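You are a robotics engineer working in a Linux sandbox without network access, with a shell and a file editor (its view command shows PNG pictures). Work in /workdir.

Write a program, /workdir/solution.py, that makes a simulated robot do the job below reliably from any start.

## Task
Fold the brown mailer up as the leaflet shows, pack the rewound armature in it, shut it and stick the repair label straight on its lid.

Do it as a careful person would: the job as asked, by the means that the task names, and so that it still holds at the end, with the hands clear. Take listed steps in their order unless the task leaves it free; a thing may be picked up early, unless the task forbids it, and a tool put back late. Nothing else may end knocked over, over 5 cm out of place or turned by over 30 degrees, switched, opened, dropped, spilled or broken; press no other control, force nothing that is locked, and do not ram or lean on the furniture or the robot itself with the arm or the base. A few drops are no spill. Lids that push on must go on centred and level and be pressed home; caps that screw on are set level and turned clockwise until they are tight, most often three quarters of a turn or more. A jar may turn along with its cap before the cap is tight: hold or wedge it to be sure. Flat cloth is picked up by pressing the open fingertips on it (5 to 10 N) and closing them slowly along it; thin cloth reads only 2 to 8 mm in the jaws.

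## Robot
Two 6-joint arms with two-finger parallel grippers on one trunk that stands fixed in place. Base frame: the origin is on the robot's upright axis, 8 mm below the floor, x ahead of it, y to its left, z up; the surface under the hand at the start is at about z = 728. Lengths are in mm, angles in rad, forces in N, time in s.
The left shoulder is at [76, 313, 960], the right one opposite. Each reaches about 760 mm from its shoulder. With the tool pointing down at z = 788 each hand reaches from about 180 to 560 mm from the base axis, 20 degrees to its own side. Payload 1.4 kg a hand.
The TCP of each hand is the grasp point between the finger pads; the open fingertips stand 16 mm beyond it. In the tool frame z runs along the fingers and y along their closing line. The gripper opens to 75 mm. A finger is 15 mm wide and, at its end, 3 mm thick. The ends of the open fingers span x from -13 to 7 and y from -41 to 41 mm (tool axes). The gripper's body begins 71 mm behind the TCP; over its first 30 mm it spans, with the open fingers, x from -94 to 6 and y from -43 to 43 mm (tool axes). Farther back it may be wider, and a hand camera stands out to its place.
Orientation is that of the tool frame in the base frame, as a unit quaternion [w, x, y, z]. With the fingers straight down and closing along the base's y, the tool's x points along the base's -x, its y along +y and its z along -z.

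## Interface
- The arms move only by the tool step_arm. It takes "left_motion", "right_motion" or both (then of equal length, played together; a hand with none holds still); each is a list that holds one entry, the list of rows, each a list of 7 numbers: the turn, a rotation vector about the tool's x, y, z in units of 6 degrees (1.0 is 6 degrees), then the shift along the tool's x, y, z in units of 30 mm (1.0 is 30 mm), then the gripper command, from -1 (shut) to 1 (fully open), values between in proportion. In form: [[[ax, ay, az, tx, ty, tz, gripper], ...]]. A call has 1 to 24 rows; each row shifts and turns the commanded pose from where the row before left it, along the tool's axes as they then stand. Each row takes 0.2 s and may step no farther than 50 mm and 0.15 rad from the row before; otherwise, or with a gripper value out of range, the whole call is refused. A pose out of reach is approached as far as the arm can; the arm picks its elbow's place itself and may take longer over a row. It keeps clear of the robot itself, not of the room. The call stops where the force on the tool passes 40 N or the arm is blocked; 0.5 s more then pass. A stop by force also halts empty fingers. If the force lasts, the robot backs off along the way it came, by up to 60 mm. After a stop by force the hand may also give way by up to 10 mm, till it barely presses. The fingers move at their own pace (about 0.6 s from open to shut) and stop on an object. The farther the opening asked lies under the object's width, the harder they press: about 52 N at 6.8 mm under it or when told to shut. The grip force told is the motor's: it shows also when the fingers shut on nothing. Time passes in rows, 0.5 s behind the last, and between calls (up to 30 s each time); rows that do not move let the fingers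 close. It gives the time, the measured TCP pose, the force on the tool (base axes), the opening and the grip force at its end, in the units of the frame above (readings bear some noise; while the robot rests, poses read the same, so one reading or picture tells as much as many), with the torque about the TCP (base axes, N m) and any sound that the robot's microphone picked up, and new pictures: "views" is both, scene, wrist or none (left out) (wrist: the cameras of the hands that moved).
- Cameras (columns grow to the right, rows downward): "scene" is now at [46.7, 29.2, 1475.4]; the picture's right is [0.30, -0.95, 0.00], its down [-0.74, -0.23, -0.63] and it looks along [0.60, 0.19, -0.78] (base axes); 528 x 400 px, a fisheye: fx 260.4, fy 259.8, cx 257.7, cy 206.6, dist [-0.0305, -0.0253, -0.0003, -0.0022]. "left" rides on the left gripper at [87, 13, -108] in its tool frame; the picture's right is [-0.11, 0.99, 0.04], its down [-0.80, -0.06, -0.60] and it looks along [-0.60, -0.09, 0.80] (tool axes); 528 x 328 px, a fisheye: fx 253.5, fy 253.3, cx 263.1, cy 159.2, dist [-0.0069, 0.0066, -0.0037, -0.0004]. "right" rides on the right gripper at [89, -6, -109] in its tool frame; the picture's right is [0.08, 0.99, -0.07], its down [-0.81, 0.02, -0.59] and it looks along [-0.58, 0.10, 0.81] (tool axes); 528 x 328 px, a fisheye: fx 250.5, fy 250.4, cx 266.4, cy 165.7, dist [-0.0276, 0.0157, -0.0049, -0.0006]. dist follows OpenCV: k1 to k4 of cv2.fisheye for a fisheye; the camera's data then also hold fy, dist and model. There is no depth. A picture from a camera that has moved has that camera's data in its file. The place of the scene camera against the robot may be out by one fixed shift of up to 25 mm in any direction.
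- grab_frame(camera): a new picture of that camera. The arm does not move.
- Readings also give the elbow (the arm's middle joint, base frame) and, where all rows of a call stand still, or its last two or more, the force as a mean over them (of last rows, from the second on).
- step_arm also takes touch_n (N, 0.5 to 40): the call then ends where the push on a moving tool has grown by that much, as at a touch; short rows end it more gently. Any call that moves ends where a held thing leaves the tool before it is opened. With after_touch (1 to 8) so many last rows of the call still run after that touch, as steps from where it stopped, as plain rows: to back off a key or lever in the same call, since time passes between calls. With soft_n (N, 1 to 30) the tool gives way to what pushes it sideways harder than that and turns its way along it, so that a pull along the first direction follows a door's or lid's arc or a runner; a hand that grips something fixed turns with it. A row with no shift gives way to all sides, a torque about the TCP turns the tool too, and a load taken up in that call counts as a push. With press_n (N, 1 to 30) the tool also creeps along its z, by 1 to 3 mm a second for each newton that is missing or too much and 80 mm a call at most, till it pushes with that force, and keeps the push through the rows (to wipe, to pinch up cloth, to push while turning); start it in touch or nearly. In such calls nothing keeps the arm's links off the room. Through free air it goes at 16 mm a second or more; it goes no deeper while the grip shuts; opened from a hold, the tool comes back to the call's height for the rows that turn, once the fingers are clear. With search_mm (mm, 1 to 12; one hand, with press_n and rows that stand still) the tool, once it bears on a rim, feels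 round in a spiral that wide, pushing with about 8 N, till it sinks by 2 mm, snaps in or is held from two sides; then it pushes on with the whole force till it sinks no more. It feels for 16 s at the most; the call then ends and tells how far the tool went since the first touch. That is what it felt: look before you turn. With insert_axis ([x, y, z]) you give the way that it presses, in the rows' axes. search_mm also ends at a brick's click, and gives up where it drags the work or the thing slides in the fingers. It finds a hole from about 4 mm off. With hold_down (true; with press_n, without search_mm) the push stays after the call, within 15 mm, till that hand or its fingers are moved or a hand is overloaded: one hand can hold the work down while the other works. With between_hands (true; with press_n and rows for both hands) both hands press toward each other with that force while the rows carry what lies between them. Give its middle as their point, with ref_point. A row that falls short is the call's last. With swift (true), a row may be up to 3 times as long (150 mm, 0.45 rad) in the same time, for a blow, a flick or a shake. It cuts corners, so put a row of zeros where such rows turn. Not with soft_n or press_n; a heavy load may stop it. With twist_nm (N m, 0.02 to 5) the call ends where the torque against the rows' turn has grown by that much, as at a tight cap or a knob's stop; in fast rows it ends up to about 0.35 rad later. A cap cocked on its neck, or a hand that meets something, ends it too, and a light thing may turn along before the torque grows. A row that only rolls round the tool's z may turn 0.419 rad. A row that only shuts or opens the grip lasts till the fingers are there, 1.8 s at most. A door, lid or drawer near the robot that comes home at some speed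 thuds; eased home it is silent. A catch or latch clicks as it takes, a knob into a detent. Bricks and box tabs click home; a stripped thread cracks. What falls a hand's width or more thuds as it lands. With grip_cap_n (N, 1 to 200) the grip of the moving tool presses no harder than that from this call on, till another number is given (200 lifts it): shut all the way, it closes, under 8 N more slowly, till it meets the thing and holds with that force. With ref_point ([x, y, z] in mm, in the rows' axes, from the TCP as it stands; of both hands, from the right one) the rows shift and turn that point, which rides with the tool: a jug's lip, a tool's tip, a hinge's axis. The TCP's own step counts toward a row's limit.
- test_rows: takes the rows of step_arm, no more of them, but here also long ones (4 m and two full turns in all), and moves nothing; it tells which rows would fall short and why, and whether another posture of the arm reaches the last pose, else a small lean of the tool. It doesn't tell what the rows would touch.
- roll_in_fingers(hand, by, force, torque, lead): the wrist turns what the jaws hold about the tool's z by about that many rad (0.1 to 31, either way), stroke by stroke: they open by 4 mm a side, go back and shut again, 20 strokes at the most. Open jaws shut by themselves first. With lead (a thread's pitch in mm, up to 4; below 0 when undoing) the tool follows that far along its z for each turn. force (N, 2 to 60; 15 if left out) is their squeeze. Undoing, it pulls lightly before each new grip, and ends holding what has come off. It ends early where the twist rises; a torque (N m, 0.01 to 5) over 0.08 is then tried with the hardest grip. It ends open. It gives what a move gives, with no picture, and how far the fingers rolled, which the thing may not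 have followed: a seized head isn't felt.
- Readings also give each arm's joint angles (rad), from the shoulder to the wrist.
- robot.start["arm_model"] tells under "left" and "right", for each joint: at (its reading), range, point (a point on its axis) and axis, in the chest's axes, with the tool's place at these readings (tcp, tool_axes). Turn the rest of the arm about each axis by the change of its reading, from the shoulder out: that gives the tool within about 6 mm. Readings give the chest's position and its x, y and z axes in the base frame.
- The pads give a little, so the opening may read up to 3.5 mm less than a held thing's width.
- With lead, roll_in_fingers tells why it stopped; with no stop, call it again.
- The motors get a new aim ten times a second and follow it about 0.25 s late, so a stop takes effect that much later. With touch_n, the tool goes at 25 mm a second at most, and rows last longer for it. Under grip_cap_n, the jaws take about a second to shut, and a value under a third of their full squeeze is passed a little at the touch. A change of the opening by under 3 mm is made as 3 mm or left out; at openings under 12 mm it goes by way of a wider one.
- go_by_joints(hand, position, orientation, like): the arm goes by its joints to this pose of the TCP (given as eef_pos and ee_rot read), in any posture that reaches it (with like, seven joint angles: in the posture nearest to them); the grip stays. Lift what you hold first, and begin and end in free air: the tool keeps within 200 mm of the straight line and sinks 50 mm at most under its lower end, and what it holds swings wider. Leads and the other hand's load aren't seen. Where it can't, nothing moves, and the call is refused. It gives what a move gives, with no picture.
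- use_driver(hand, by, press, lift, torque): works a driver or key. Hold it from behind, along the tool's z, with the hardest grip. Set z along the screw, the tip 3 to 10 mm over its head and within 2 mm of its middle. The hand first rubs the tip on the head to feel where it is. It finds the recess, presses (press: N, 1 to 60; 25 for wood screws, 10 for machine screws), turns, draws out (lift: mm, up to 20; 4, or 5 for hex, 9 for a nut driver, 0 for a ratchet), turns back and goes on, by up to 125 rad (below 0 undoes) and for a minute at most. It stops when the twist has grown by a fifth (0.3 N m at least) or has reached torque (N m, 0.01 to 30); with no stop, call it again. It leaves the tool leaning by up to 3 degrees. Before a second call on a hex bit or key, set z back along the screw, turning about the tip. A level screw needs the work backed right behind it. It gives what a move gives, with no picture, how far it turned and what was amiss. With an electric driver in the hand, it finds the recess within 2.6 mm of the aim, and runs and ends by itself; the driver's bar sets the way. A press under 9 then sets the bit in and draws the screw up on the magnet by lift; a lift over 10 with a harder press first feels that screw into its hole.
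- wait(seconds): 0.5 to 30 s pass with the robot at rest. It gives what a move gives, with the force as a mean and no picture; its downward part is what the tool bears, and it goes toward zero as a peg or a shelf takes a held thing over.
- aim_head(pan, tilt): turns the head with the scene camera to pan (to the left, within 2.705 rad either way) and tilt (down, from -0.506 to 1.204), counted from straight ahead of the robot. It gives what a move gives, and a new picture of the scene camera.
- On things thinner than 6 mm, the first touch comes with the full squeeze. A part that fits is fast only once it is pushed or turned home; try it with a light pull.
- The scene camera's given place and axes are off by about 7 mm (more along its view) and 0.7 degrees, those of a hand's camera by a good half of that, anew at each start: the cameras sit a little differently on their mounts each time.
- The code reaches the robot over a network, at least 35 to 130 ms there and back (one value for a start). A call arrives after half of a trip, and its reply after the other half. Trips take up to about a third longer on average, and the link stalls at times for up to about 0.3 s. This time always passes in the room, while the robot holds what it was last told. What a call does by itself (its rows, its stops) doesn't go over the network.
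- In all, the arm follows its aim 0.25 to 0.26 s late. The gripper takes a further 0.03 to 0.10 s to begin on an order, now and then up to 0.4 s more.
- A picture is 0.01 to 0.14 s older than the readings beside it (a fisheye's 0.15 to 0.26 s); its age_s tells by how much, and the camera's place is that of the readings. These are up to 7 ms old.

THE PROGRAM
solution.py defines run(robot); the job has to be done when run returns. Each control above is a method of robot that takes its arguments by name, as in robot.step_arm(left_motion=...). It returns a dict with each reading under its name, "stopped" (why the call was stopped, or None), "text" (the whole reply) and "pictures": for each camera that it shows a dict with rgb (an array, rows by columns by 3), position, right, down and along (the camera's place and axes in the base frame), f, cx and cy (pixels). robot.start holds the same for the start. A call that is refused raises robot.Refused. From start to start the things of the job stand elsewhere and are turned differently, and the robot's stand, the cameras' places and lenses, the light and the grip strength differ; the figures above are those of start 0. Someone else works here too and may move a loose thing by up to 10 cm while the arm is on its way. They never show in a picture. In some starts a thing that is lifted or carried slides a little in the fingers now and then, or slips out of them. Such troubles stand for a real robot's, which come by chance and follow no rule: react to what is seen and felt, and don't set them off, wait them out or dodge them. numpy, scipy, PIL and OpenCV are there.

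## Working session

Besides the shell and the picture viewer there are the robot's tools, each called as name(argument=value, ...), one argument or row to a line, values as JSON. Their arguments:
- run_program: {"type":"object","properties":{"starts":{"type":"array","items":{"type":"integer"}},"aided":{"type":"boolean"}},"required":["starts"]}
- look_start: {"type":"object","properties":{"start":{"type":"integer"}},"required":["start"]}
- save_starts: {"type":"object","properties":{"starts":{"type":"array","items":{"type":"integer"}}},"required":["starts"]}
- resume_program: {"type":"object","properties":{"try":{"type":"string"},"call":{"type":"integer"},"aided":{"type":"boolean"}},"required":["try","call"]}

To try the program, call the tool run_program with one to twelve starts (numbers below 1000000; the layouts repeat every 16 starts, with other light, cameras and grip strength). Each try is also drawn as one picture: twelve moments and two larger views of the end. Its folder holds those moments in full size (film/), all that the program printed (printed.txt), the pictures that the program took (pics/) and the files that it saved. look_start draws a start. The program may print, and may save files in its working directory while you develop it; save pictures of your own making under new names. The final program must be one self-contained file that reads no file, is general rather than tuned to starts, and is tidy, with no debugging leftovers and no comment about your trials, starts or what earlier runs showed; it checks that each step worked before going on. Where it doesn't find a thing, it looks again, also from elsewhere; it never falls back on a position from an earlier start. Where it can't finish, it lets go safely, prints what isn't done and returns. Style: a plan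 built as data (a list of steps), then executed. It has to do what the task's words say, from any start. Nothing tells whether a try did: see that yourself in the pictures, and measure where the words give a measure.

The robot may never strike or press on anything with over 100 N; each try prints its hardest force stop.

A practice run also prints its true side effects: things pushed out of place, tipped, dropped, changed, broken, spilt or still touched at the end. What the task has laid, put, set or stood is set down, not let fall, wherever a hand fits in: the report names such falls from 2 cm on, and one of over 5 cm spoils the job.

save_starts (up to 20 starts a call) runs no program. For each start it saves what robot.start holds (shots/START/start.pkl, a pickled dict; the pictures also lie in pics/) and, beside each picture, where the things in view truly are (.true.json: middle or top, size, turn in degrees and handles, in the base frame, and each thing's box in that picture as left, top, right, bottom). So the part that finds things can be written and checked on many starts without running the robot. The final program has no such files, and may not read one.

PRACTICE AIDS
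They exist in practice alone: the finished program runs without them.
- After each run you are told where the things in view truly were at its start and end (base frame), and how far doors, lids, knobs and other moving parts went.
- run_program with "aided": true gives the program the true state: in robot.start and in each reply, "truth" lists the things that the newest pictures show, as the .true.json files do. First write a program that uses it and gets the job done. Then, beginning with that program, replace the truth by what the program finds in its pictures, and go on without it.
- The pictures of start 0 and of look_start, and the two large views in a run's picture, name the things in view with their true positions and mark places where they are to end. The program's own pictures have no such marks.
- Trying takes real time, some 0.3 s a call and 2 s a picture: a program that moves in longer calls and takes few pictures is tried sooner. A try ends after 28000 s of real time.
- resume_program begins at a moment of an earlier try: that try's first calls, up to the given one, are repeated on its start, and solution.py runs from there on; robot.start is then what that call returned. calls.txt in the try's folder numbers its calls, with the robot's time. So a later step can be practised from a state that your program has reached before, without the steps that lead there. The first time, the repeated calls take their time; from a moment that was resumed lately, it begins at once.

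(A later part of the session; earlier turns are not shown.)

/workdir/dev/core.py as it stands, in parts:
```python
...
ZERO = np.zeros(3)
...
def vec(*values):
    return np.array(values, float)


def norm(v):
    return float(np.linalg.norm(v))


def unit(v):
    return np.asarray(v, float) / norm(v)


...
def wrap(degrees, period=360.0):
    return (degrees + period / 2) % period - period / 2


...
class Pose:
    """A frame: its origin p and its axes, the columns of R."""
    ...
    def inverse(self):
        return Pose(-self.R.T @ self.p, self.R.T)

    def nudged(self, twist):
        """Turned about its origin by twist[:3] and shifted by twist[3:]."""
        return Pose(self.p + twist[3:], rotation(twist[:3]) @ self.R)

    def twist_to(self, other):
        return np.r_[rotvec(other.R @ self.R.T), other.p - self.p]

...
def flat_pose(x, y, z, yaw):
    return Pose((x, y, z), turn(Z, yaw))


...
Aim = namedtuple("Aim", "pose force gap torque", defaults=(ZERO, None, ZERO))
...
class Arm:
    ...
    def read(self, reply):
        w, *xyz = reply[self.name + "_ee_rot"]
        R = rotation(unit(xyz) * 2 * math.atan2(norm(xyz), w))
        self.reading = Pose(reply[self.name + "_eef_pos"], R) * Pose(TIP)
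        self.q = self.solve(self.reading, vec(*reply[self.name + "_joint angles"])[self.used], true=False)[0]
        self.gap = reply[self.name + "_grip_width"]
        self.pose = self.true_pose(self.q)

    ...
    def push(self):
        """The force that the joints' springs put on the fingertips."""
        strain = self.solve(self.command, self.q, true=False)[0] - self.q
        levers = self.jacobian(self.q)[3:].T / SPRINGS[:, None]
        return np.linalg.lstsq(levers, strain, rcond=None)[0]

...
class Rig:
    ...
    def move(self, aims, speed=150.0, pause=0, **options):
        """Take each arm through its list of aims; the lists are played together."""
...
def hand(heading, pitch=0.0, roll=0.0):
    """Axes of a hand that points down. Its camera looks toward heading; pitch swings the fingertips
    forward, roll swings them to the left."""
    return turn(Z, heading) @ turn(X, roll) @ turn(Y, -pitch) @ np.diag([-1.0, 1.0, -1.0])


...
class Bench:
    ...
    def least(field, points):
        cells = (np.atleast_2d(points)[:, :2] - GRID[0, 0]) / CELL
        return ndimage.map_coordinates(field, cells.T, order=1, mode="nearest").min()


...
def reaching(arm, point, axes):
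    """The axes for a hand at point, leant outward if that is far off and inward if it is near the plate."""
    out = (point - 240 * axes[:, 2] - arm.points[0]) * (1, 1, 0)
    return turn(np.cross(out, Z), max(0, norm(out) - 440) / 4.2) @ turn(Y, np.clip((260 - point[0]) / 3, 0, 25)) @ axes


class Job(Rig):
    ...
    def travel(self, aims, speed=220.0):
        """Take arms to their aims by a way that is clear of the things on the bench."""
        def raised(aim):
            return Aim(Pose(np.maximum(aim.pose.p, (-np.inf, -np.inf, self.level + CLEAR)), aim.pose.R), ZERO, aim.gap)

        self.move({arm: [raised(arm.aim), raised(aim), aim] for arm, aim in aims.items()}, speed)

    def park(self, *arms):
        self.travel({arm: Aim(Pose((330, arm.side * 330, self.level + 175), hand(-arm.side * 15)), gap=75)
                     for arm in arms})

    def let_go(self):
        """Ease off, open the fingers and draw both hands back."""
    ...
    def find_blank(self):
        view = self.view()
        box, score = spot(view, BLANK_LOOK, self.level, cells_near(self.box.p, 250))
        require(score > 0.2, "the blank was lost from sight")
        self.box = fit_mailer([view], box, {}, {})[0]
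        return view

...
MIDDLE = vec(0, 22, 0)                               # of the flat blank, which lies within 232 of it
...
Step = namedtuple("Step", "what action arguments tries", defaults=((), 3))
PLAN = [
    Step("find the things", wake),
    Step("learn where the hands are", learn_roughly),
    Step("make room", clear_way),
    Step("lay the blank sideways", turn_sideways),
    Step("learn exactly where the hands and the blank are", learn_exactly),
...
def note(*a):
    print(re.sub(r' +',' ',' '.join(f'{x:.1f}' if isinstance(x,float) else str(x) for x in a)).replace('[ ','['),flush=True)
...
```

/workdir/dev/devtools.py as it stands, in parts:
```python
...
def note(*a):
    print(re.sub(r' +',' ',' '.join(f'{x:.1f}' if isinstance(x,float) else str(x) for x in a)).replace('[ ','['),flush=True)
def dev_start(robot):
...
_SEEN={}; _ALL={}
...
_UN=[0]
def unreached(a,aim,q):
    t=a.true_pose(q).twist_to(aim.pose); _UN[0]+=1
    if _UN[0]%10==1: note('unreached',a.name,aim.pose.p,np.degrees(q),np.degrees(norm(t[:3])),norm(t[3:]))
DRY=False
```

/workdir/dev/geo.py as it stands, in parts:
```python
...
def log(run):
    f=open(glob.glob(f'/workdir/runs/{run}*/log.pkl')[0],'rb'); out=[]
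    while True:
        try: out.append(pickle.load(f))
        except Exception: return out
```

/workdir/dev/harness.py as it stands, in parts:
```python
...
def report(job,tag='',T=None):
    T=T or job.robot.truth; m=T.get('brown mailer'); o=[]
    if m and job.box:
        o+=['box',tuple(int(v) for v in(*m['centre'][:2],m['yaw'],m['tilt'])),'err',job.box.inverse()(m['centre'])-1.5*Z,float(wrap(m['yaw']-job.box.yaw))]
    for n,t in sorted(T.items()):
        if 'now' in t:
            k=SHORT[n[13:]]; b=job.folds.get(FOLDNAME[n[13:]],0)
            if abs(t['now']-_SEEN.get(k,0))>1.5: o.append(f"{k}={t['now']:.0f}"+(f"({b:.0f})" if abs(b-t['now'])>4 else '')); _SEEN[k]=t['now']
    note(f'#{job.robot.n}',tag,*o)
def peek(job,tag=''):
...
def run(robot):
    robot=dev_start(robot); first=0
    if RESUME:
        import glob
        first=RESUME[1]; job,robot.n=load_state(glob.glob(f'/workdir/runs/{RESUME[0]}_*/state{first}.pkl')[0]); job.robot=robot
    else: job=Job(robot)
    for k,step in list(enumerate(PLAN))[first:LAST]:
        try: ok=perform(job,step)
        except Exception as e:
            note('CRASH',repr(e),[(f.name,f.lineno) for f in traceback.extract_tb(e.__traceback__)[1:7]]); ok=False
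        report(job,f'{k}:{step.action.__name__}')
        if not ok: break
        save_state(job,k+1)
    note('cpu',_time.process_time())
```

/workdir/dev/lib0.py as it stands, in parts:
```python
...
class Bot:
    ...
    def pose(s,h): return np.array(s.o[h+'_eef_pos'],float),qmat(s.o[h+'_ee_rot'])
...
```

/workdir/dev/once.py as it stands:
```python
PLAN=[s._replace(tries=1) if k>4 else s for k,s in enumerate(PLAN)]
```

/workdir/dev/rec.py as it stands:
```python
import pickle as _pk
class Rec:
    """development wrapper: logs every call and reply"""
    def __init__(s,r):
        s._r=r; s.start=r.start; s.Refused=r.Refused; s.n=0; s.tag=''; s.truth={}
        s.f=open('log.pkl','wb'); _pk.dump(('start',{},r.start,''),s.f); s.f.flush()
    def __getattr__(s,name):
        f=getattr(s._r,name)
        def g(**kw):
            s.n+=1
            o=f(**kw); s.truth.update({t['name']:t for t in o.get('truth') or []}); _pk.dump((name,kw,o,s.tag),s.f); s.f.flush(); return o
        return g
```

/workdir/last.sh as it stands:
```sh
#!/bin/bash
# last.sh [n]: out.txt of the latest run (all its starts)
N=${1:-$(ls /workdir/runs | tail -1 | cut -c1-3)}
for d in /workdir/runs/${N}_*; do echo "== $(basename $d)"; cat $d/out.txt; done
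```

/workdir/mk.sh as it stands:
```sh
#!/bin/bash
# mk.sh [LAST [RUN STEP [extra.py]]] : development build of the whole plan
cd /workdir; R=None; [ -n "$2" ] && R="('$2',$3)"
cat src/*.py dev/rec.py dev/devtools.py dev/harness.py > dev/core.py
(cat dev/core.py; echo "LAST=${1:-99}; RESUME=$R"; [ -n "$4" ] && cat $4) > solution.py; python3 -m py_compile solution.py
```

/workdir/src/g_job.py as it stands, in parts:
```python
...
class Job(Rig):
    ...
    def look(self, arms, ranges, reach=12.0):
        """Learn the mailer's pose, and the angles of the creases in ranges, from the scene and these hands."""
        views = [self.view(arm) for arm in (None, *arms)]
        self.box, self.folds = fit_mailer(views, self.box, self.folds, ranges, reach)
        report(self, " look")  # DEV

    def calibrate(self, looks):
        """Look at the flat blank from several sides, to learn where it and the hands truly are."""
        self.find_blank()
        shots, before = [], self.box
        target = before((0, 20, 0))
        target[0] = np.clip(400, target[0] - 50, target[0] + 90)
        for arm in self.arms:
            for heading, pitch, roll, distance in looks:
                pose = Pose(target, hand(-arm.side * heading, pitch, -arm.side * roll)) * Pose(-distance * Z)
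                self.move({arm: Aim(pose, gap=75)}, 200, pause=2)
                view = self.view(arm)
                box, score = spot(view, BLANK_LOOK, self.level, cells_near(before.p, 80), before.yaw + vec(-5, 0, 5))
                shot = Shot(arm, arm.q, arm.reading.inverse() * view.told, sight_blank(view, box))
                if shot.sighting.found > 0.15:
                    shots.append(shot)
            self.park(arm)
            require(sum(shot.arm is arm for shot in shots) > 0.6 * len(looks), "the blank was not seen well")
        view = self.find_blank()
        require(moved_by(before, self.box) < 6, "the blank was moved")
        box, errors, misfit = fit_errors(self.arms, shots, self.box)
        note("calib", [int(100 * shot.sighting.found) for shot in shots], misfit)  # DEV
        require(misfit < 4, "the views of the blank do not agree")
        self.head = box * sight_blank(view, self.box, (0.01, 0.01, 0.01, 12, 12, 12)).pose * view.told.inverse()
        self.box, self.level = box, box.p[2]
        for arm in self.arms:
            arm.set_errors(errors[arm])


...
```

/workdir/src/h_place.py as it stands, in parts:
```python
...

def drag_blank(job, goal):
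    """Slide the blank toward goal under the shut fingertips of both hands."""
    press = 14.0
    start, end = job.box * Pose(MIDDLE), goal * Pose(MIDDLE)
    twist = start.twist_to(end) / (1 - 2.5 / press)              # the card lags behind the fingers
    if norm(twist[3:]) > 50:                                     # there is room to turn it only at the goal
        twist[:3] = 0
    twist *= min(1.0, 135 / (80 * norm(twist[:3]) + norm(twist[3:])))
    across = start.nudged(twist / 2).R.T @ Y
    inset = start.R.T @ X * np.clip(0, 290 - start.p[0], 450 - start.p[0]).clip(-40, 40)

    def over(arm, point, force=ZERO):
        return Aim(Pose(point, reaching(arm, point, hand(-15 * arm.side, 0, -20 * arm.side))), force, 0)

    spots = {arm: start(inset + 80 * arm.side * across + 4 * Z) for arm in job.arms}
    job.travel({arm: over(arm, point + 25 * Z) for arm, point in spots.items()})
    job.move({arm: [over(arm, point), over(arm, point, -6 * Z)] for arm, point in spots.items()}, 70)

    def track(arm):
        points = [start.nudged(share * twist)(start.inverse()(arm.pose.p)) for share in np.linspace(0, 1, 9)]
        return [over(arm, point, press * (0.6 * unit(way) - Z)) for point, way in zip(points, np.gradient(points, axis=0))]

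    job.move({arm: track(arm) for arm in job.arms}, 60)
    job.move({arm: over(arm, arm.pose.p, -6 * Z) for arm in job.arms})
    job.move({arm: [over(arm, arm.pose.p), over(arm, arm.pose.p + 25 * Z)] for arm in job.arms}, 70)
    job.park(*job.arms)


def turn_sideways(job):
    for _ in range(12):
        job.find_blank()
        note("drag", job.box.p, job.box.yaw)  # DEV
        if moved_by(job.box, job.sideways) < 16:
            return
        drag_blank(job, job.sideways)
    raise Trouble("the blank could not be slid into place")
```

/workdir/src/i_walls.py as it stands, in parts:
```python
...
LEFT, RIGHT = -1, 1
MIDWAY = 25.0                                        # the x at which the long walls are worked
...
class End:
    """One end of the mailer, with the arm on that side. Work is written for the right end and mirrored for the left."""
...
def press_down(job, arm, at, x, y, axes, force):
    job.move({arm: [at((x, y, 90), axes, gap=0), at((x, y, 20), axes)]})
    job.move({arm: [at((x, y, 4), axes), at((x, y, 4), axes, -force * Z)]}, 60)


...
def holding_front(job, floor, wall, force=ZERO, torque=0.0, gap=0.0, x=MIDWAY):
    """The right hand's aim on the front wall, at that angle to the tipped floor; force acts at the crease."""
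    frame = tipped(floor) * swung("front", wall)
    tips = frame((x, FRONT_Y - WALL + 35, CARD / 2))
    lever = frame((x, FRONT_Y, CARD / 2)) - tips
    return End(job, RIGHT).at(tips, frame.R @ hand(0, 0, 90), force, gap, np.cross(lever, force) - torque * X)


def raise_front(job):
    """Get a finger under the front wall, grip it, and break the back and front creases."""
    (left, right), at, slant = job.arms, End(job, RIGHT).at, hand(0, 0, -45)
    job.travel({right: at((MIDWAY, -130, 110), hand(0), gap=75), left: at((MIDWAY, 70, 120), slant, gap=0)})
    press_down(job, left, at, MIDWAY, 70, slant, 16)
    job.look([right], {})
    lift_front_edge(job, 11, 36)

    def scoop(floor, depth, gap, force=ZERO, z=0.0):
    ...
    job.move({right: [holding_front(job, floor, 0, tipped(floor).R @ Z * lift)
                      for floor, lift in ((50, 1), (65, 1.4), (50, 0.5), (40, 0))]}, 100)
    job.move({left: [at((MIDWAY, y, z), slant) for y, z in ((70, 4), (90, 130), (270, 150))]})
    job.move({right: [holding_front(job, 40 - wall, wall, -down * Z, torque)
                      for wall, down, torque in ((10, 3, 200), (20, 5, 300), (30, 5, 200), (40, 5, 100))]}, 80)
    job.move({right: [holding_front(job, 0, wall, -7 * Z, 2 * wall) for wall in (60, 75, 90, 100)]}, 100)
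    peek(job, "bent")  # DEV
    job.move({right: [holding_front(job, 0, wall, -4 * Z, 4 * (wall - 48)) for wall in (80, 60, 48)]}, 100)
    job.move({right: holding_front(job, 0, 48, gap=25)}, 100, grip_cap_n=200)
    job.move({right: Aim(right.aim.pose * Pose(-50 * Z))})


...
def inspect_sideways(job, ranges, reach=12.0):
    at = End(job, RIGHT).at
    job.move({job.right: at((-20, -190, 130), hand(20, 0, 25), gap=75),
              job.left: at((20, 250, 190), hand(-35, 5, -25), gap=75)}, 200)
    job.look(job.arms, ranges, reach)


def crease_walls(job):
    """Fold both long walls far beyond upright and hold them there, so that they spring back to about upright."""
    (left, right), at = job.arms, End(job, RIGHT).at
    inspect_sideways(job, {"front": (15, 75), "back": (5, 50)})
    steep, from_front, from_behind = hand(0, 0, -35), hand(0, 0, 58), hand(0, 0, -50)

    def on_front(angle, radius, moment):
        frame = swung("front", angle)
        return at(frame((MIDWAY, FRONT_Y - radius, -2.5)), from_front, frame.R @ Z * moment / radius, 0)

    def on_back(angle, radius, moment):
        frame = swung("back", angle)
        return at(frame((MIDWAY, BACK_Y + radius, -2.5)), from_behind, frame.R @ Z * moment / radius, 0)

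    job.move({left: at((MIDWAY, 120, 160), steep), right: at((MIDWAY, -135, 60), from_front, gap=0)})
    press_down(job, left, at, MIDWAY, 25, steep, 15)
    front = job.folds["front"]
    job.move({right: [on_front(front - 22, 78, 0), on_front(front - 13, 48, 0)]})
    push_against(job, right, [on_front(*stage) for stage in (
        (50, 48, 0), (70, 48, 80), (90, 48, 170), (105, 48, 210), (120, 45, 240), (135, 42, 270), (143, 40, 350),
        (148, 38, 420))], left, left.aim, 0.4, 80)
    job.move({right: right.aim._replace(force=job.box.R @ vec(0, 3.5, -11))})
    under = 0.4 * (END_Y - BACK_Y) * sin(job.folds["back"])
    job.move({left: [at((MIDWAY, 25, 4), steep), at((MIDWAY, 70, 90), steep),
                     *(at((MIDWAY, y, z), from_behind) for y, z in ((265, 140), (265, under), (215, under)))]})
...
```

```bash
cd /workdir && ./last.sh
```

```text
== 078_start16
survey [0.83, 0.76, 0.96]
#5 0:wake box (391, 82, 83, 0) err [20.1 4.9 7.4] -0.3
calib [56, 53, 46, 51, 50, 45, 46, 52] 0.7
#25 1:learn_roughly box (391, 82, 83, 0) err [1.1 -2.6 6. ] 0.3
survey [0.79, 0.72, 0.96]
places [342. 95. 721.5] [395. 130. 721.5]
aside [370. 520. 721.5] 45.0 47.1
unreached left [552.1 307.8 863.2] [-1.7 60.4 34.4 76.6 89.8 10.8] 4.3 0.5
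armature [512. 304. 721.5] -175.0 0.7
#41 2:clear_way box (391, 82, 83, 0) err [0.7 -1.4 6. ] 0.5
drag [389.8 82. 721.5] 82.5
drag [371.1 93.2 721.5] 39.8
drag [370.6 92.8 721.5] 21.6
drag [371.7 92.2 721.5] 11.3
drag [370.2 91.7 721.5] 5.9
drag [367.2 92.5 721.5] 2.7
drag [365.9 93.4 721.5] 0.7
drag [363.6 91.3 721.5] -2.0
drag [349.2 100.6 721.5] -6.9
drag [340.8 88.4 721.5] -14.6
#105 3:turn_sideways box (341, 89, -15, 0) err [0. 0.7 6. ] -0.4
unreached right [400. 107.5 851.5] [47.8 62.4 34.4 69.8 91.9 50.6] 12.1 1.3
unreached right [400. 107.5 816.5] [51. 66.1 34.4 64.6 92.2 7.4] 13.5 1.5
calib [51, 43, 55, 46, 52, 59, 49, 46, 19, 44, 47, 47, 53, 48, 48, 45, 44, 60, 59, 56, 44, 46, 50, 51] 1.2
#157 4:learn_exactly box (341, 89, -15, 0) err [2.9 -1.8 1.8] -0.7
#162 look box (341, 89, -15, 0) err [2.8 -1.4 1.8] -0.3
edge [25.5 -101.5 0.8] l [23.5 70.8 -0.5] F[0.5 -5.3 -15.3]
#169 .lifted box (343, 95, -15, 29) err [3.3 4.9 24.8] -0.3 B=29(0) F=9(0) Lo=2 Ro=3
#173 .free box (341, 89, -15, 5) err [2.8 -1.4 6.8] -0.3 B=5(0) F=0 Ro=1
#180 .gripped 2.3 box (343, 95, -15, 30) err [3.3 4.9 25.8] -0.3 B=30(0) F=6(0) Ro=3
#187 .bent box (341, 91, -14, 0) err [2.3 0.5 1.8] 0.7 B=20(0) F=99(0) Lo=1 Ro=1
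#190 5:raise_front box (342, 93, -15, 18) err [2.8 2.7 16.8] -0.3 F=47(0)
unreached left [421.2 327.9 915.7] [-7.1 37.3 66.9 85.7 72.7 -54. ] 8.7 0.8
#194 look box (342, 93, -15, 20) err [4.9 -0.1 18.8] -0.2
unreached left [429.2 344.1 753.3] [-20.4 73.7 51.3 85.7 51.4 -42.7] 3.5 0.3
#204 .under box (341, 90, -15, 0) err [4.7 -3.2 1.8] -0.2 F=25(75) Rfe=-2
#209 .both box (337, 81, -14, 0) err [3.1 -12.9 1.8] 0.8 B=125(-0) F=27(75) tuck=-5(0)
#215 .down box (323, 7, -19, 0) err [8.5 -88. 1.8] -4.2 B=57(-0) F=35(75)
#221 look box (322, -1, -21, 0) err [21.9 -26. 1.8] 16.8 F=37(25)
#221 6:crease_walls box (322, -1, -21, 0) err [21.9 -26. 1.8] 16.8
STOPPED None ["right hand out of reach, approached as far as the arm can: row 12 (row 12: the arm would meet the robot's body; short by 4.0 mm and 0.035 rad)"]
turn the mailer to face the robot: an arm was stopped on its way
#227 7:turn_to_face box (322, -1, -21, 0) err [21.9 -26. 1.8] 16.8
cpu 26.1
== 078_start21
survey [0.53, 0.9, 0.91]
#5 0:wake box (292, -140, 114, 0) err [12.1 5.5 1.5] 0.6
unreached left [366.4 -89.9 894.9] [45.8 58.2 34.4 80. 83.3 44.4] 0.8 0.1
calib [42, 46, 36, 42, 36, 49, 37, 35] 1.0
#25 1:learn_roughly box (292, -140, 114, 0) err [4.5 7. -6. ] 1.3
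survey [0.55, 0.91, 0.9]
places [352. -45. 727.5] [395. 10. 727.5]
aside [370. 360. 727.5] 0.0 56.4
armature [344. 200. 727.5] 60.0 0.7
#38 2:clear_way box (292, -140, 114, 0) err [3.5 4.8 -6. ] 0.9
drag [298.9 -142.8 727.5] 113.2
drag [376.1 -35.3 727.5] 115.0
drag [381.5 -48.4 727.5] 45.3
drag [376.1 -54.8 727.5] 4.2
drag [363.7 -39.5 727.5] -5.3
drag [350.6 -54.3 727.5] -14.7
#74 3:turn_sideways box (338, -52, -14, 0) err [-12.7 -1. -6. ] 0.7
unreached left [400. -34.8 822.5] [44.5 66.2 34.4 80. 90.9 -2.1] 2.8 0.3
calib [53, 45, 58, 48, 53, 59, 57, 46, 52, 47, 34, 51, 49, 46, 48, 46, 45, 58, 64, 60, 56, 58, 62, 54] 1.6
#126 4:learn_exactly box (338, -52, -14, 0) err [-7. -7.1 -4.4] 0.2
#131 look box (338, -52, -14, 0) err [-9.4 -8.2 -4.4] 0.4
edge [24.7 -101.6 0.3] l [20.4 68.2 1.6] F[0.3 -5.6 -15.7]
#138 .lifted box (340, -46, -14, 31) err [-8.9 -1.9 19.6] 0.4 B=30(0) F=9(0) Ro=3
#142 .free box (338, -52, -14, 6) err [-9.4 -8.2 0.6] 0.4 B=6(0) F=0 Ro=2
#149 .gripped 2.0 box (340, -46, -14, 32) err [-8.9 -1.9 20.6] 0.4 B=31(0) F=4(0)
#156 .bent box (337, -52, -14, 0) err [-10.4 -8.4 -4.4] 0.4 B=22(0) F=99(0)
#159 5:raise_front box (337, -51, -14, 17) err [-10.6 -7.4 9.6] 0.4 F=47(0)
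#163 look box (338, -50, -14, 21) err [-5. -5.6 13.6] -0.3
#173 .under box (337, -53, -14, 0) err [-5.3 -8.7 -4.4] -0.3 F=28(69)
#178 .both box (335, -62, -13, 0) err [-5.1 -17.9 -4.4] 0.7 B=130(-1)
#184 .down box (327, -108, -15, 1) err [-1.9 -64.5 -3.4] -1.3 B=69(-1)
#190 look box (324, -129, -19, 0) err [-47.6 -25.1 -4.4] -22.0 B=65 F=37(28)
#190 6:crease_walls box (324, -129, -19, 0) err [-47.6 -25.1 -4.4] -22.0
turn the mailer to face the robot: the front wall was missed
#198 7:turn_to_face box (321, -115, -17, 0) err [-49.8 -11. -4.4] -20.0
cpu 22.4
```

```bash
cd /workdir && python3 - <<'E'
import sys; sys.path.insert(0,'dev')
from core import *
import geo
L=geo.log('078_start16')
for i in range(48,70):
    n,k,o,t=L[i]
    if n=='step_arm': note(i,len(k['left_motion'][0]),vec(*o['left_eef_pos']),vec(*o['left_force']),vec(*o['right_eef_pos']),vec(*o['right_force']))
ims=[o['pictures']['scene']['rgb'][100:330,130:390,::-1] for n,k,o,t in L[41:106] if n=='grab_frame']
cv2.imwrite('tmp/m.png',np.vstack([np.hstack(ims[:5]),np.hstack(ims[5:10])]))
E
```

```text
48 13 [332.6 331.6 918.2] [1.7 -0.1 0.1] [332.8 -328.2 915.6] [0.2 -0.4 -1. ]
50 13 [315.7 182.2 771.5] [-0.4 -0.1 2.9] [401.6 48.7 768.3] [-0.2 -1.2 2.2]
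51 4 [315.7 183.3 745.1] [-4.2 0.7 7.9] [401.9 47.1 745.3] [1.3 0.3 7.5]
52 20 [395.6 189.3 744.5] [-10.3 3.4 13.4] [303.4 56.9 746.1] [10. -0.2 12.1]
53 4 [394. 189.9 745.1] [1.6 0.7 5.6] [307.1 55.5 745.9] [-1.5 -2.4 6.7]
54 4 [393.1 188.4 770. ] [-0.7 -0.3 -2.1] [308.5 54.9 771.1] [0.8 1.7 -0.6]
55 13 [332.6 330.7 917.6] [2.2 -0.5 -0.3] [331.2 -329.8 915.2] [-5.1 0.8 -2.9]
57 13 [336. 192.9 771. ] [0.4 -0.8 2.9] [394.5 45.7 769.1] [7.4 4.5 -0.6]
58 4 [335.3 193.9 744.9] [-0.6 0.1 7.6] [394.1 44.4 744.8] [-3.1 -1.5 8.7]
59 12 [379.6 194.6 744.2] [-15. 1.6 14.3] [314.6 45.8 744.3] [11.2 0.2 12.6]
60 4 [377.7 194.2 745.2] [3. 1.1 6. ] [321. 46.2 746.2] [3. 3. 4.8]
61 4 [376.9 192.4 769.5] [6.7 -0.2 -3.1] [321.2 44.4 769.9] [-1. -1.2 -1.1]
62 13 [333.7 331. 917.7] [2.8 -0.7 1.7] [330.9 -329.3 914.3] [-0.5 0.3 -0.9]
64 13 [348.8 194.5 770.3] [2.9 1.3 0.1] [389.7 42.2 768.3] [5.6 3.6 0.4]
65 4 [347.9 195.5 745. ] [-4.6 1. 9. ] [389.5 40.9 745.4] [3.7 1.5 7.2]
66 12 [368.8 197. 744.3] [-11.5 3. 15.2] [319.6 41.6 744.5] [8.6 -1.2 12.5]
67 4 [366.9 196.5 745.2] [2.7 -0.4 4.8] [320.7 43.9 745.8] [6. 4.3 3.5]
68 4 [364.6 194.4 770.6] [5.5 0. -4.4] [318.7 42.7 771. ] [-0.2 -0.6 -2. ]
69 13 [333.7 330.5 917. ] [2.5 -0.1 0.5] [332.7 -328.2 914.3] [3.8 -1. -0.2]
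```

View /workdir/tmp/m.png

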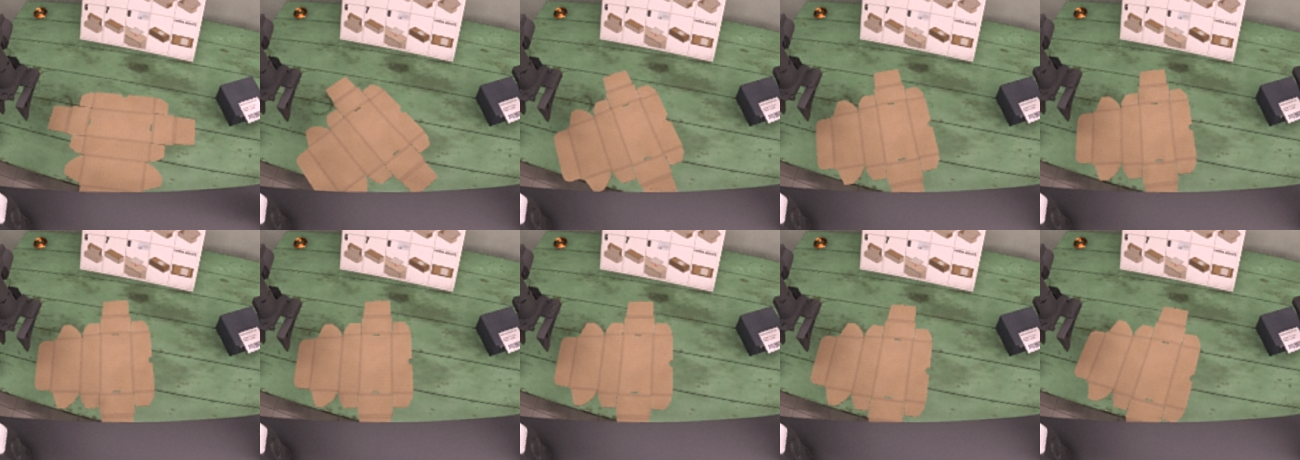

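```bash
cd /workdir && cat > exp/d1.py <<'E'
def trial(job,H,r,N,v,dyaw,dx=0,gap=0):
    start=job.box*Pose(MIDDLE); twist=vec(0,0,math.radians(dyaw),dx,0,0); across=start.nudged(twist/2).R.T@Y; b0=job.box
    def over(arm,point,force=ZERO): return Aim(Pose(point,reaching(arm,point,hand(-H[0]*arm.side,H[1],-H[2]*arm.side))),force,gap)
    spots={arm:start(r*arm.side*across+9*Z) for arm in job.arms}
    job.travel({arm:over(arm,point+25*Z) for arm,point in spots.items()})
    job.move({arm:[over(arm,point),over(arm,point,-6*Z)] for arm,point in spots.items()},70)
    def track(arm):
        points=[start.nudged(share*twist)(start.inverse()(arm.pose.p)) for share in np.linspace(0,1,9)]
        return [over(arm,point,N*(0.6*unit(way)-Z)) for point,way in zip(points,np.gradient(points,axis=0))]
    job.move({arm:track(arm) for arm in job.arms},v); F=[a.push() for a in job.arms]
    job.move({arm:over(arm,arm.pose.p,-6*Z) for arm in job.arms})
    job.move({arm:[over(arm,arm.pose.p),over(arm,arm.pose.p+25*Z)] for arm in job.arms},70)
    job.park(*job.arms); job.find_blank(); note(H,r,N,v,dyaw,dx,'->',job.box.yaw-b0.yaw,(job.box(MIDDLE)-start.p)[:2],*F)
def test(job):
    job.find_blank()
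    for a in (((90,20,0),80,14,60,-30),((90,20,0),80,14,15,30),((90,0,0),105,14,60,-30),((15,0,20),80,14,15,-30),((90,40,0),80,14,60,-30),((90,10,0),90,14,60,30),((15,0,50),80,14,60,-30),((15,0,20),80,14,200,-30),((90,20,0),80,14,60,30,0,20)):
        try: trial(job,*a)
        except Trouble: job.let_go(); job.find_blank()
PLAN[3]=Step('t',test,(),1)
E
./mk.sh 4 078 3 exp/d1.py; sed -i "s#runs/{RESUME\[0\]}_\*/#runs/{RESUME[0]}*/#" dev/harness.py;  ./mk.sh 4 078_start16 3 exp/d1.py
```

```text
(no output)
```

resume_program(
  try="078_start16",
  call=41,
  aided=true,
)

```text
start 16: the program ran to its end; ended at 189 s after 65 calls; force stops 1, the hardest at 40 N; side effects: none; picture: runs/079_start16/film.png
truly, at the start (base frame, mm): brown mailer middle [391.0, 82.0, 729.0], turned 83.0 degrees; rewound armature middle [510.0, 301.0, 746.0], turned -170.0 degrees; brown mailer inside top [387.0, 83.0, 731.0], turned 83.0 degrees; repair label middle [393.0, -305.0, 803.0], turned -73.0 degrees; brown mailer left back ear middle [302.0, -22.0, 729.0], turned to 0.0 degrees (shut 90.0, open 0.0); brown mailer left lid wing middle [228.0, -6.0, 729.0], turned to 0.0 degrees (shut 90.0, open 0.0); brown mailer left wall top middle [370.0, -77.0, 729.0], turned to -0.0 degrees (shut 90.0, open 0.0); brown mailer left inner wall middle [366.0, -109.0, 729.0], turned to -0.0 degrees (shut 90.0, open 0.0); brown mailer left outer wall middle [374.0, -44.0, 729.0], turned to -0.0 degrees (shut 90.0, open 0.0); brown mailer back wall middle [315.0, 92.0, 729.0], turned to -0.0 degrees (shut 90.0, open 0.0); brown mailer lid middle [241.0, 102.0, 729.0], turned to -0.0 degrees (shut 90.0, open 0.0); brown mailer left front ear middle [450.0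, -41.0, 729.0], turned to -0.0 degrees (shut 90.0, open 0.0); brown mailer tuck flap middle [171.0, 111.0, 729.0], turned to -0.0 degrees (shut 90.0, open 0.0); label feeder middle [441.0, -290.0, 765.0], turned -73.0 degrees; brown mailer front wall middle [466.0, 73.0, 729.0], turned to -0.0 degrees (shut 90.0, open 0.0); brown mailer right lid wing middle [256.0, 209.0, 729.0], turned to 0.0 degrees (shut 90.0, open 0.0)
truly, at the end (base frame, mm): brown mailer middle [379.0, 51.0, 729.0], turned 31.0 degrees; rewound armature middle [376.0, 522.0, 746.0], turned -135.0 degrees; brown mailer inside top [377.0, 55.0, 731.0], turned 31.0 degrees; repair label middle [393.0, -305.0, 803.0], turned -73.0 degrees; label feeder middle [441.0, -290.0, 765.0], turned -73.0 degrees; brown mailer right lid wing middle [394.0, 236.0, 729.0], turned to 0.1 degrees (shut 90.0, open 0.0); brown mailer tuck flap middle [265.0, 241.0, 729.0], turned to -0.0 degrees (shut 90.0, open 0.0); brown mailer lid middle [301.0, 180.0, 729.0], turned to 0.1 degrees (shut 90.0, open 0.0); brown mailer right back ear middle [439.0, 174.0, 729.0], turned to 0.2 degrees (shut 90.0, open 0.0); brown mailer back wall middle [339.0, 116.0, 729.0], turned to -0.0 degrees (shut 90.0, open 0.0); brown mailer left lid wing middle [208.0, 124.0, 729.0], turned to 0.2 degrees (shut 90.0, open 0.0); brown mailer left front ear middle [318.0, -72.0, 729.0], turned to 0.1 degrees (shut 90.0, open 0.0); brown mailer right outer wall middle [488.0, 117.0, 729.0], turned to 0.0 degrees (shut 90.0, open 0.0); brown mailer right wall top middle [516.0, 134.0, 729.0], turned to 0.1 degrees (shut 90.0, open 0.0); brown mailer right inner wall middle [544.0, 151.0, 729.0], turned to 0.0 degrees (shut 90.0, open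 0.0); brown mailer left back ear middle [242.0, 56.0, 729.0], turned to 0.3 degrees (shut 90.0, open 0.0)
truly, parts that move: brown mailer left back ear turns from 90 (shut) to 0 (open) degrees: 0 at the start, 0 to 0.3 on the way, 0.3 at the end; brown mailer left lid wing turns from 90 (shut) to 0 (open) degrees: 0 at the start, 0 to 0.2 on the way, 0.2 at the end; brown mailer left wall top turns from 90 (shut) to 0 (open) degrees: -0 at the start, -0 to -0 on the way, -0 at the end; brown mailer left inner wall turns from 90 (shut) to 0 (open) degrees: -0 at the start, -0 to -0 on the way, -0 at the end; brown mailer left outer wall turns from 90 (shut) to 0 (open) degrees: -0 at the start, -0 to 0.2 on the way, 0.1 at the end; brown mailer back wall turns from 90 (shut) to 0 (open) degrees: -0 at the start, -0 to -0 on the way, -0 at the end; brown mailer lid turns from 90 (shut) to 0 (open) degrees: -0 at the start, -0 to 0.1 on the way, 0.1 at the end; brown mailer left front ear turns from 90 (shut) to 0 (open) degrees: -0 at the start, -0 to 0.1 on the way, 0.1 at the end
```

```bash
cd /workdir && ./last.sh
```

```text
== 079_start16
(90, 20, 0) 80 14 60 -30 0 -> -23.9 [-0.2 -1.2] [5.3 -0.9 -9.4] [-6.1 1.8 -14.6]
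(90, 20, 0) 80 14 15 30 0 -> 18.2 [-2. -0.4] [-6.6 -1.9 -14. ] [7. 2. -13.6]
STOPPED None ['left hand out of reach, approached as far as the arm can: row 10 (row 10: the arm would meet the other arm; short by 12.0 mm and 0.035 rad)', 'right hand out of reach, approached as far as the arm can: row 10 (row 10: the arm would meet the other arm; short by 32.0 mm and 0.07 rad)']
STOPPED None ['left hand out of reach, approached as far as the arm can: row 3 (row 3: the arm would meet the other arm; short by 17.0 mm and 0.0 rad)']
STOPPED stopped in row 9 (left hand): the force on the tool passed its limit at 40 N (the readings are from after the stop); the commanded pose is now the measured one []
(90, 40, 0) 80 14 60 -30 0 -> -34.4 [-6.7 -7.9] [2.1 -0.3 -6.3] [-4.9 4.8 -17. ]
(90, 10, 0) 90 14 60 30 0 -> 11.2 [2.7 -1.9] [-11.9 -1.8 -6.1] [8.9 1.7 -15.4]
(15, 0, 50) 80 14 60 -30 0 -> -4.4 [0. -1.3] [3.6 -2.8 -12.2] [-4.5 5.1 -14.8]
(15, 0, 20) 80 14 200 -30 0 -> -18.3 [4. -1.] [6.6 -3.8 -13.6] [-6.4 3.2 -14.2]
(90, 20, 0) 80 14 60 30 0 -> 6.1 [0.9 -1.8] [-11.4 0.2 -6.1] [9.5 1.8 -16.3]
#106 3:test box (379, 51, 31, 0) err [2.3 -1.2 6. ] -0.4
cpu 8.7
```

```bash
cd /workdir && python3 - <<'E'
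s=open('exp/d1.py').read()
a=s.index('    for a in ((('); b=s.index('        try: trial')
s=s[:a]+'''    for a in (((90,40,0),80,7,60,-30),((90,40,0),80,7,60,-30),((90,40,0),80,7,60,-30),((90,55,0),80,7,60,30),((90,55,0),80,7,60,30),((90,55,0),80,7,60,30),((90,30,0),80,7,60,-30),((90,30,0),80,7,60,-30),((60,45,0),80,7,60,-30),((15,0,0),100,7,60,30),((15,0,0),100,7,60,30)):
'''+s[b:]
open('exp/d1.py','w').write(s)
E
./mk.sh 4 078_start16 3 exp/d1.py
```

```text
(no output)
```

resume_program(
  try="078_start16",
  call=41,
)

```text
start 16: the program ran to its end; ended at 204 s after 78 calls; force stops 0; side effects: none; picture: runs/080_start16/film.png
truly, at the start (base frame, mm): brown mailer middle [391.0, 82.0, 729.0], turned 83.0 degrees; rewound armature middle [510.0, 301.0, 746.0], turned -170.0 degrees; brown mailer inside top [387.0, 83.0, 731.0], turned 83.0 degrees; repair label middle [393.0, -305.0, 803.0], turned -73.0 degrees; brown mailer left back ear middle [302.0, -22.0, 729.0], turned to 0.0 degrees (shut 90.0, open 0.0); brown mailer left lid wing middle [228.0, -6.0, 729.0], turned to 0.0 degrees (shut 90.0, open 0.0); brown mailer left wall top middle [370.0, -77.0, 729.0], turned to -0.0 degrees (shut 90.0, open 0.0); brown mailer left inner wall middle [366.0, -109.0, 729.0], turned to -0.0 degrees (shut 90.0, open 0.0); brown mailer left outer wall middle [374.0, -44.0, 729.0], turned to -0.0 degrees (shut 90.0, open 0.0); brown mailer back wall middle [315.0, 92.0, 729.0], turned to -0.0 degrees (shut 90.0, open 0.0); brown mailer lid middle [241.0, 102.0, 729.0], turned to -0.0 degrees (shut 90.0, open 0.0); brown mailer left front ear middle [450.0, -41.0, 729.0], turned to -0.0 degrees (shut 90.0, open 0.0); brown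 mailer tuck flap middle [171.0, 111.0, 729.0], turned to -0.0 degrees (shut 90.0, open 0.0); label feeder middle [441.0, -290.0, 765.0], turned -73.0 degrees; brown mailer front wall middle [466.0, 73.0, 729.0], turned to -0.0 degrees (shut 90.0, open 0.0); brown mailer right lid wing middle [256.0, 209.0, 729.0], turned to 0.0 degrees (shut 90.0, open 0.0)
truly, at the end (base frame, mm): brown mailer middle [403.0, 66.0, 729.0], turned 42.0 degrees; rewound armature middle [376.0, 522.0, 746.0], turned -135.0 degrees; brown mailer inside top [400.0, 69.0, 731.0], turned 42.0 degrees; repair label middle [393.0, -305.0, 803.0], turned -73.0 degrees; label feeder middle [441.0, -290.0, 765.0], turned -73.0 degrees; brown mailer right lid wing middle [383.0, 250.0, 729.0], turned to 0.1 degrees (shut 90.0, open 0.0); brown mailer tuck flap middle [255.0, 231.0, 729.0], turned to 0.0 degrees (shut 90.0, open 0.0); brown mailer lid middle [302.0, 178.0, 729.0], turned to 0.0 degrees (shut 90.0, open 0.0); brown mailer right back ear middle [439.0, 199.0, 729.0], turned to 0.1 degrees (shut 90.0, open 0.0); brown mailer back wall middle [352.0, 123.0, 729.0], turned to -0.0 degrees (shut 90.0, open 0.0); brown mailer right outer wall middle [498.0, 152.0, 729.0], turned to 0.0 degrees (shut 90.0, open 0.0); brown mailer right wall top middle [523.0, 174.0, 729.0], turned to 0.0 degrees (shut 90.0, open 0.0); brown mailer left lid wing middle [222.0, 105.0, 729.0], turned to 0.1 degrees (shut 90.0, open 0.0); brown mailer right inner wall middle [546.0, 196.0, 729.0], turned to -0.0 degrees (shut 90.0, open 0.0); brown mailer left front ear middle [368.0, -66.0, 729.0], turned to 0.0 degrees (shut 90.0, open 0.0); brown mailer left inner wall middle [260.0, -63.0, 729.0],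 turned to -0.0 degrees (shut 90.0, open 0.0)
truly, parts that move: brown mailer left back ear turns from 90 (shut) to 0 (open) degrees: 0 at the start, 0 to 0.1 on the way, 0.1 at the end; brown mailer left lid wing turns from 90 (shut) to 0 (open) degrees: 0 at the start, 0 to 0.1 on the way, 0.1 at the end; brown mailer left wall top turns from 90 (shut) to 0 (open) degrees: -0 at the start, -0 to -0 on the way, -0 at the end; brown mailer left inner wall turns from 90 (shut) to 0 (open) degrees: -0 at the start, -0 to -0 on the way, -0 at the end; brown mailer left outer wall turns from 90 (shut) to 0 (open) degrees: -0 at the start, -0 to -0 on the way, 0 at the end; brown mailer back wall turns from 90 (shut) to 0 (open) degrees: -0 at the start, -0 to -0 on the way, -0 at the end; brown mailer lid turns from 90 (shut) to 0 (open) degrees: -0 at the start, -0 to 0.1 on the way, 0 at the end; brown mailer left front ear turns from 90 (shut) to 0 (open) degrees: -0 at the start, -0 to -0 on the way, 0 at the end
```

```bash
cd /workdir && ./last.sh | cut -c1-150
```

```text
== 080_start16
(90, 40, 0) 80 7 60 -30 0 -> -13.5 [-2.3 0.7] [3.6 -1.7 -7.4] [-3.3 2.4 -8.3]
(90, 40, 0) 80 7 60 -30 0 -> -12.9 [4.2 0.5] [4.1 -1.7 -7.8] [-3.6 2.6 -8.7]
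(90, 40, 0) 80 7 60 -30 0 -> -11.9 [2.7 0.7] [4.3 -1.5 -7.7] [-3.7 2. -8.2]
(90, 55, 0) 80 7 60 30 0 -> 0.0 [-0. -0.] [-0.9 -0.6 -7.3] [0.2 0.7 -4.7]
(90, 55, 0) 80 7 60 30 0 -> -0.0 [0.2 0. ] [-1. -0.8 -7.6] [0.2 0.7 -4.7]
(90, 55, 0) 80 7 60 30 0 -> 0.1 [-0.1 0.2] [-0.3 -0.8 -7.5] [0.3 0.7 -4.4]
(90, 30, 0) 80 7 60 -30 0 -> -10.8 [4.3 0. ] [4.2 -1. -7.8] [-3.5 1.7 -7.8]
(90, 30, 0) 80 7 60 -30 0 -> -9.7 [3. -1.7] [3.7 -0.9 -7. ] [-3.5 1.4 -7.4]
(60, 45, 0) 80 7 60 -30 0 -> -8.1 [2.1 -2.6] [3.8 -2.4 -7.1] [-4.7 0.7 -5.8]
(15, 0, 0) 100 7 60 30 0 -> 12.6 [0.6 -0.9] [-3.5 -0.6 -6.9] [4.5 0.7 -7. ]
(15, 0, 0) 100 7 60 30 0 -> 14.1 [2.4 0.1] [-3.3 -0.8 -7.2] [4.4 1. -7.2]
#119 3:test
cpu 10.0
```

```bash
cd /workdir && python3 - <<'E'
s=open('src/h_place.py').read()
a=s.index('def drag_blank'); b=s.index('def turn_sideways')
s=s[:a]+'''# Pairs of opposite notches in the blank's outline, for the left and the right hand.
NOTCHES = [np.array(pair[::order]) * (mirror, 1, 1) for mirror in (1, -1) for order in (1, -1)
           for pair in ([(141, -53, 0), (-141, 53, 0)], [(141, -53, 0), (-92, 192, 0)], [(0, -99, 0), (92, 192, 0)])]


def plan_slide(job, goal):
    """The ways of both hands' fingertips, as rows of pairs of points, that bring the blank nearest to goal."""
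    start = job.box * Pose(MIDDLE)
    twist = start.twist_to(goal * Pose(MIDDLE))
    if norm(twist[3:]) > 50:                                     # there is room to turn it only at the goal
        twist[:3] = 0

    def ways(notches, share):
        return np.array([start.nudged(part * twist)(notches - MIDDLE) for part in np.linspace(0, share, 9)])

    def merit(choice):
        way = ways(*choice)
        points = way.reshape(-1, 3)
        margins = (job.bench.least(job.bench.support, points) - 25, job.bench.least(job.bench.clearance, points) - 70,
                   540 - np.linalg.norm((way - [arm.points[0] for arm in job.arms])[..., :2], axis=2).max(),
                   (way[:, 0, 1] - way[:, 1, 1]).min() - 215)
        return 30 * choice[1] + np.minimum(margins, 0).sum() + 0.01 * min(margins)

    return ways(*max(((notches, share) for notches in NOTCHES for share in np.linspace(0.15, 1, 18)), key=merit))


def slide_blank(job, goal):
    """Set the shut fingertips on the bench in two opposite notches of the blank, and carry it along between them."""
    way = plan_slide(job, goal)
    ways = {job.left: way[:, 0], job.right: way[:, 1]}

    def beside(arm, k, off=0.0, height=0.0, down=0.0, inward=0.0, onward=0.0):
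        out = unit(ways[arm][k] - way[k].mean(axis=0))
        point = ways[arm][k] + off * out + height * Z
        force = onward * unit(np.gradient(ways[arm], axis=0)[k]) - inward * out - down * Z
        return Aim(Pose(point, reaching(arm, point, hand(-15 * arm.side, 0, -12 * arm.side))), force, 0)

    job.travel({arm: beside(arm, 0, 18, 25) for arm in job.arms})
    job.move({arm: [beside(arm, 0, 18), beside(arm, 0, 18, down=4), beside(arm, 0, down=4, inward=4),
                    *(beside(arm, k, down=4, inward=3, onward=2.5) for k in range(len(way))),
                    beside(arm, -1, 8), beside(arm, -1, 14, 25)] for arm in job.arms}, 70)
    job.park(*job.arms)


'''+s[b:].replace('drag_blank','slide_blank')
open('src/h_place.py','w').write(s)

s=open('src/i_walls.py').read()
s=s.replace('''    job.move({right: holding_front(job, 0, 48, gap=25)}, 100, grip_cap_n=200)
''','''    pin_floor(job)
    job.move({right: holding_front(job, 0, 48, gap=25)}, 100, grip_cap_n=200)
''')
s=s.replace('''def raise_front(job):''','''PINNING = hand(0, 0, -35)


def pin_floor(job):
    """The left hand holds the floor down, which the lid's weight would tip up."""
    at = End(job, RIGHT).at
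    job.move({job.left: at((MIDWAY, 120, 160), PINNING)})
    press_down(job, job.left, at, MIDWAY, 25, PINNING, 15)


def raise_front(job):''')
s=s.replace('''    inspect_sideways(job, {"front": (15, 75), "back": (5, 50)})
    steep, from_front, from_behind = hand(0, 0, -35), hand(0, 0, 58), hand(0, 0, -50)
''','''    from_front, from_behind = hand(0, 0, 58), hand(0, 0, -50)
    job.move({right: at((MIDWAY, -150, 120), hand(0, 0, 10), gap=75)})
    job.look([right], {"front": (15, 75), "back": (5, 50)})
''')
s=s.replace('''    job.move({left: at((MIDWAY, 120, 160), steep), right: at((MIDWAY, -135, 60), from_front, gap=0)})
    press_down(job, left, at, MIDWAY, 25, steep, 15)
''','''    job.move({right: at((MIDWAY, -135, 60), from_front, gap=0)})
''').replace("steep)","PINNING)").replace("job.left: at((20, 250, 190), hand(-35, 5, -25), gap=75)","job.left: at((-30, 215, 150), hand(-35, 10, -25), gap=75)")
open('src/i_walls.py','w').write(s)

s=open('dev/harness.py').read()
s=s.replace('''        o+=['box',tuple(int(v) for v in(*m['centre'][:2],m['yaw'],m['tilt'])),'err',job.box.inverse()(m['centre'])-1.5*Z,float(wrap(m['yaw']-job.box.yaw))]''','''        true=flat_pose(*(vec(*m['centre'])-1.5*Z),m['yaw'])
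        if 'learn' in tag: o+=['frame',true.p-job.box.p]; job.dev=job.box*true.inverse()
        e=job.box.inverse()*getattr(job,'dev',Pose())*true; b=tuple(int(v) for v in(*m['centre'][:2],m['yaw']))
        if ':' in tag: o+=[b]
        if max(*abs(e.p[:2]),abs(e.yaw))>1.5: o+=[f'err {e.p[0]:.0f},{e.p[1]:.0f},{e.yaw:.0f}']
        if m['tilt']>1: o+=[f"tilt {m['tilt']}"]''')
s=s.replace("if abs(b-t['now'])>4 else","if abs(b-t['now'])>3 and 'look' in tag else").replace("if abs(t['now']-_SEEN.get(k,0))>1.5:","if abs(t['now']-_SEEN.get(k,0))>2.5 or 'look' in tag and abs(b-t['now'])>9:")
s=s.replace("    note(f'#{job.robot.n}',tag,*o)","    if ':' in tag: note(f'\\n#{job.robot.n}',tag,*o,'\\n   ')\n    else: note(tag,*o)")
open('dev/harness.py','w').write(s)
s=open('dev/devtools.py').read()
s=s.replace(".replace('[ ','['),flush=True)",".replace('[ ','['),flush=True,end=' | ')")
s=s.replace("    if _UN[0]%10==1: note('unreached',a.name,aim.pose.p,np.degrees(q),np.degrees(norm(t[:3])),norm(t[3:]))","""    f=[f for f in traceback.extract_stack() if f.name not in('unreached','row_to','move','travel','<listcomp>','<dictcomp>','push_against','settle')][-1]
    if (norm(t[:3])>.1 or norm(t[3:])>2) and (f.lineno,a.name) not in _UN: _UN.append((f.lineno,a.name)); note('UNREACHED',f.name,f.lineno,a.name[0],np.degrees(q).astype(int),np.degrees(norm(t[:3])),norm(t[3:]))""")
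open('dev/devtools.py','w').write(s)
s=open('src/g_job.py').read()
s=s.replace('note("calib", [int(100 * shot.sighting.found) for shot in shots], misfit)','note("calib", len(shots), misfit)')
open('src/g_job.py','w').write(s)
s=open('src/h_place.py').read()
s=s.replace('note("drag", job.box.p, job.box.yaw)','note(*job.box.p[:2].astype(int), int(job.box.yaw))')
open('src/h_place.py','w').write(s)
E
./mk.sh 99 078_start16 3 dev/once.py
```

```text
(no output)
```

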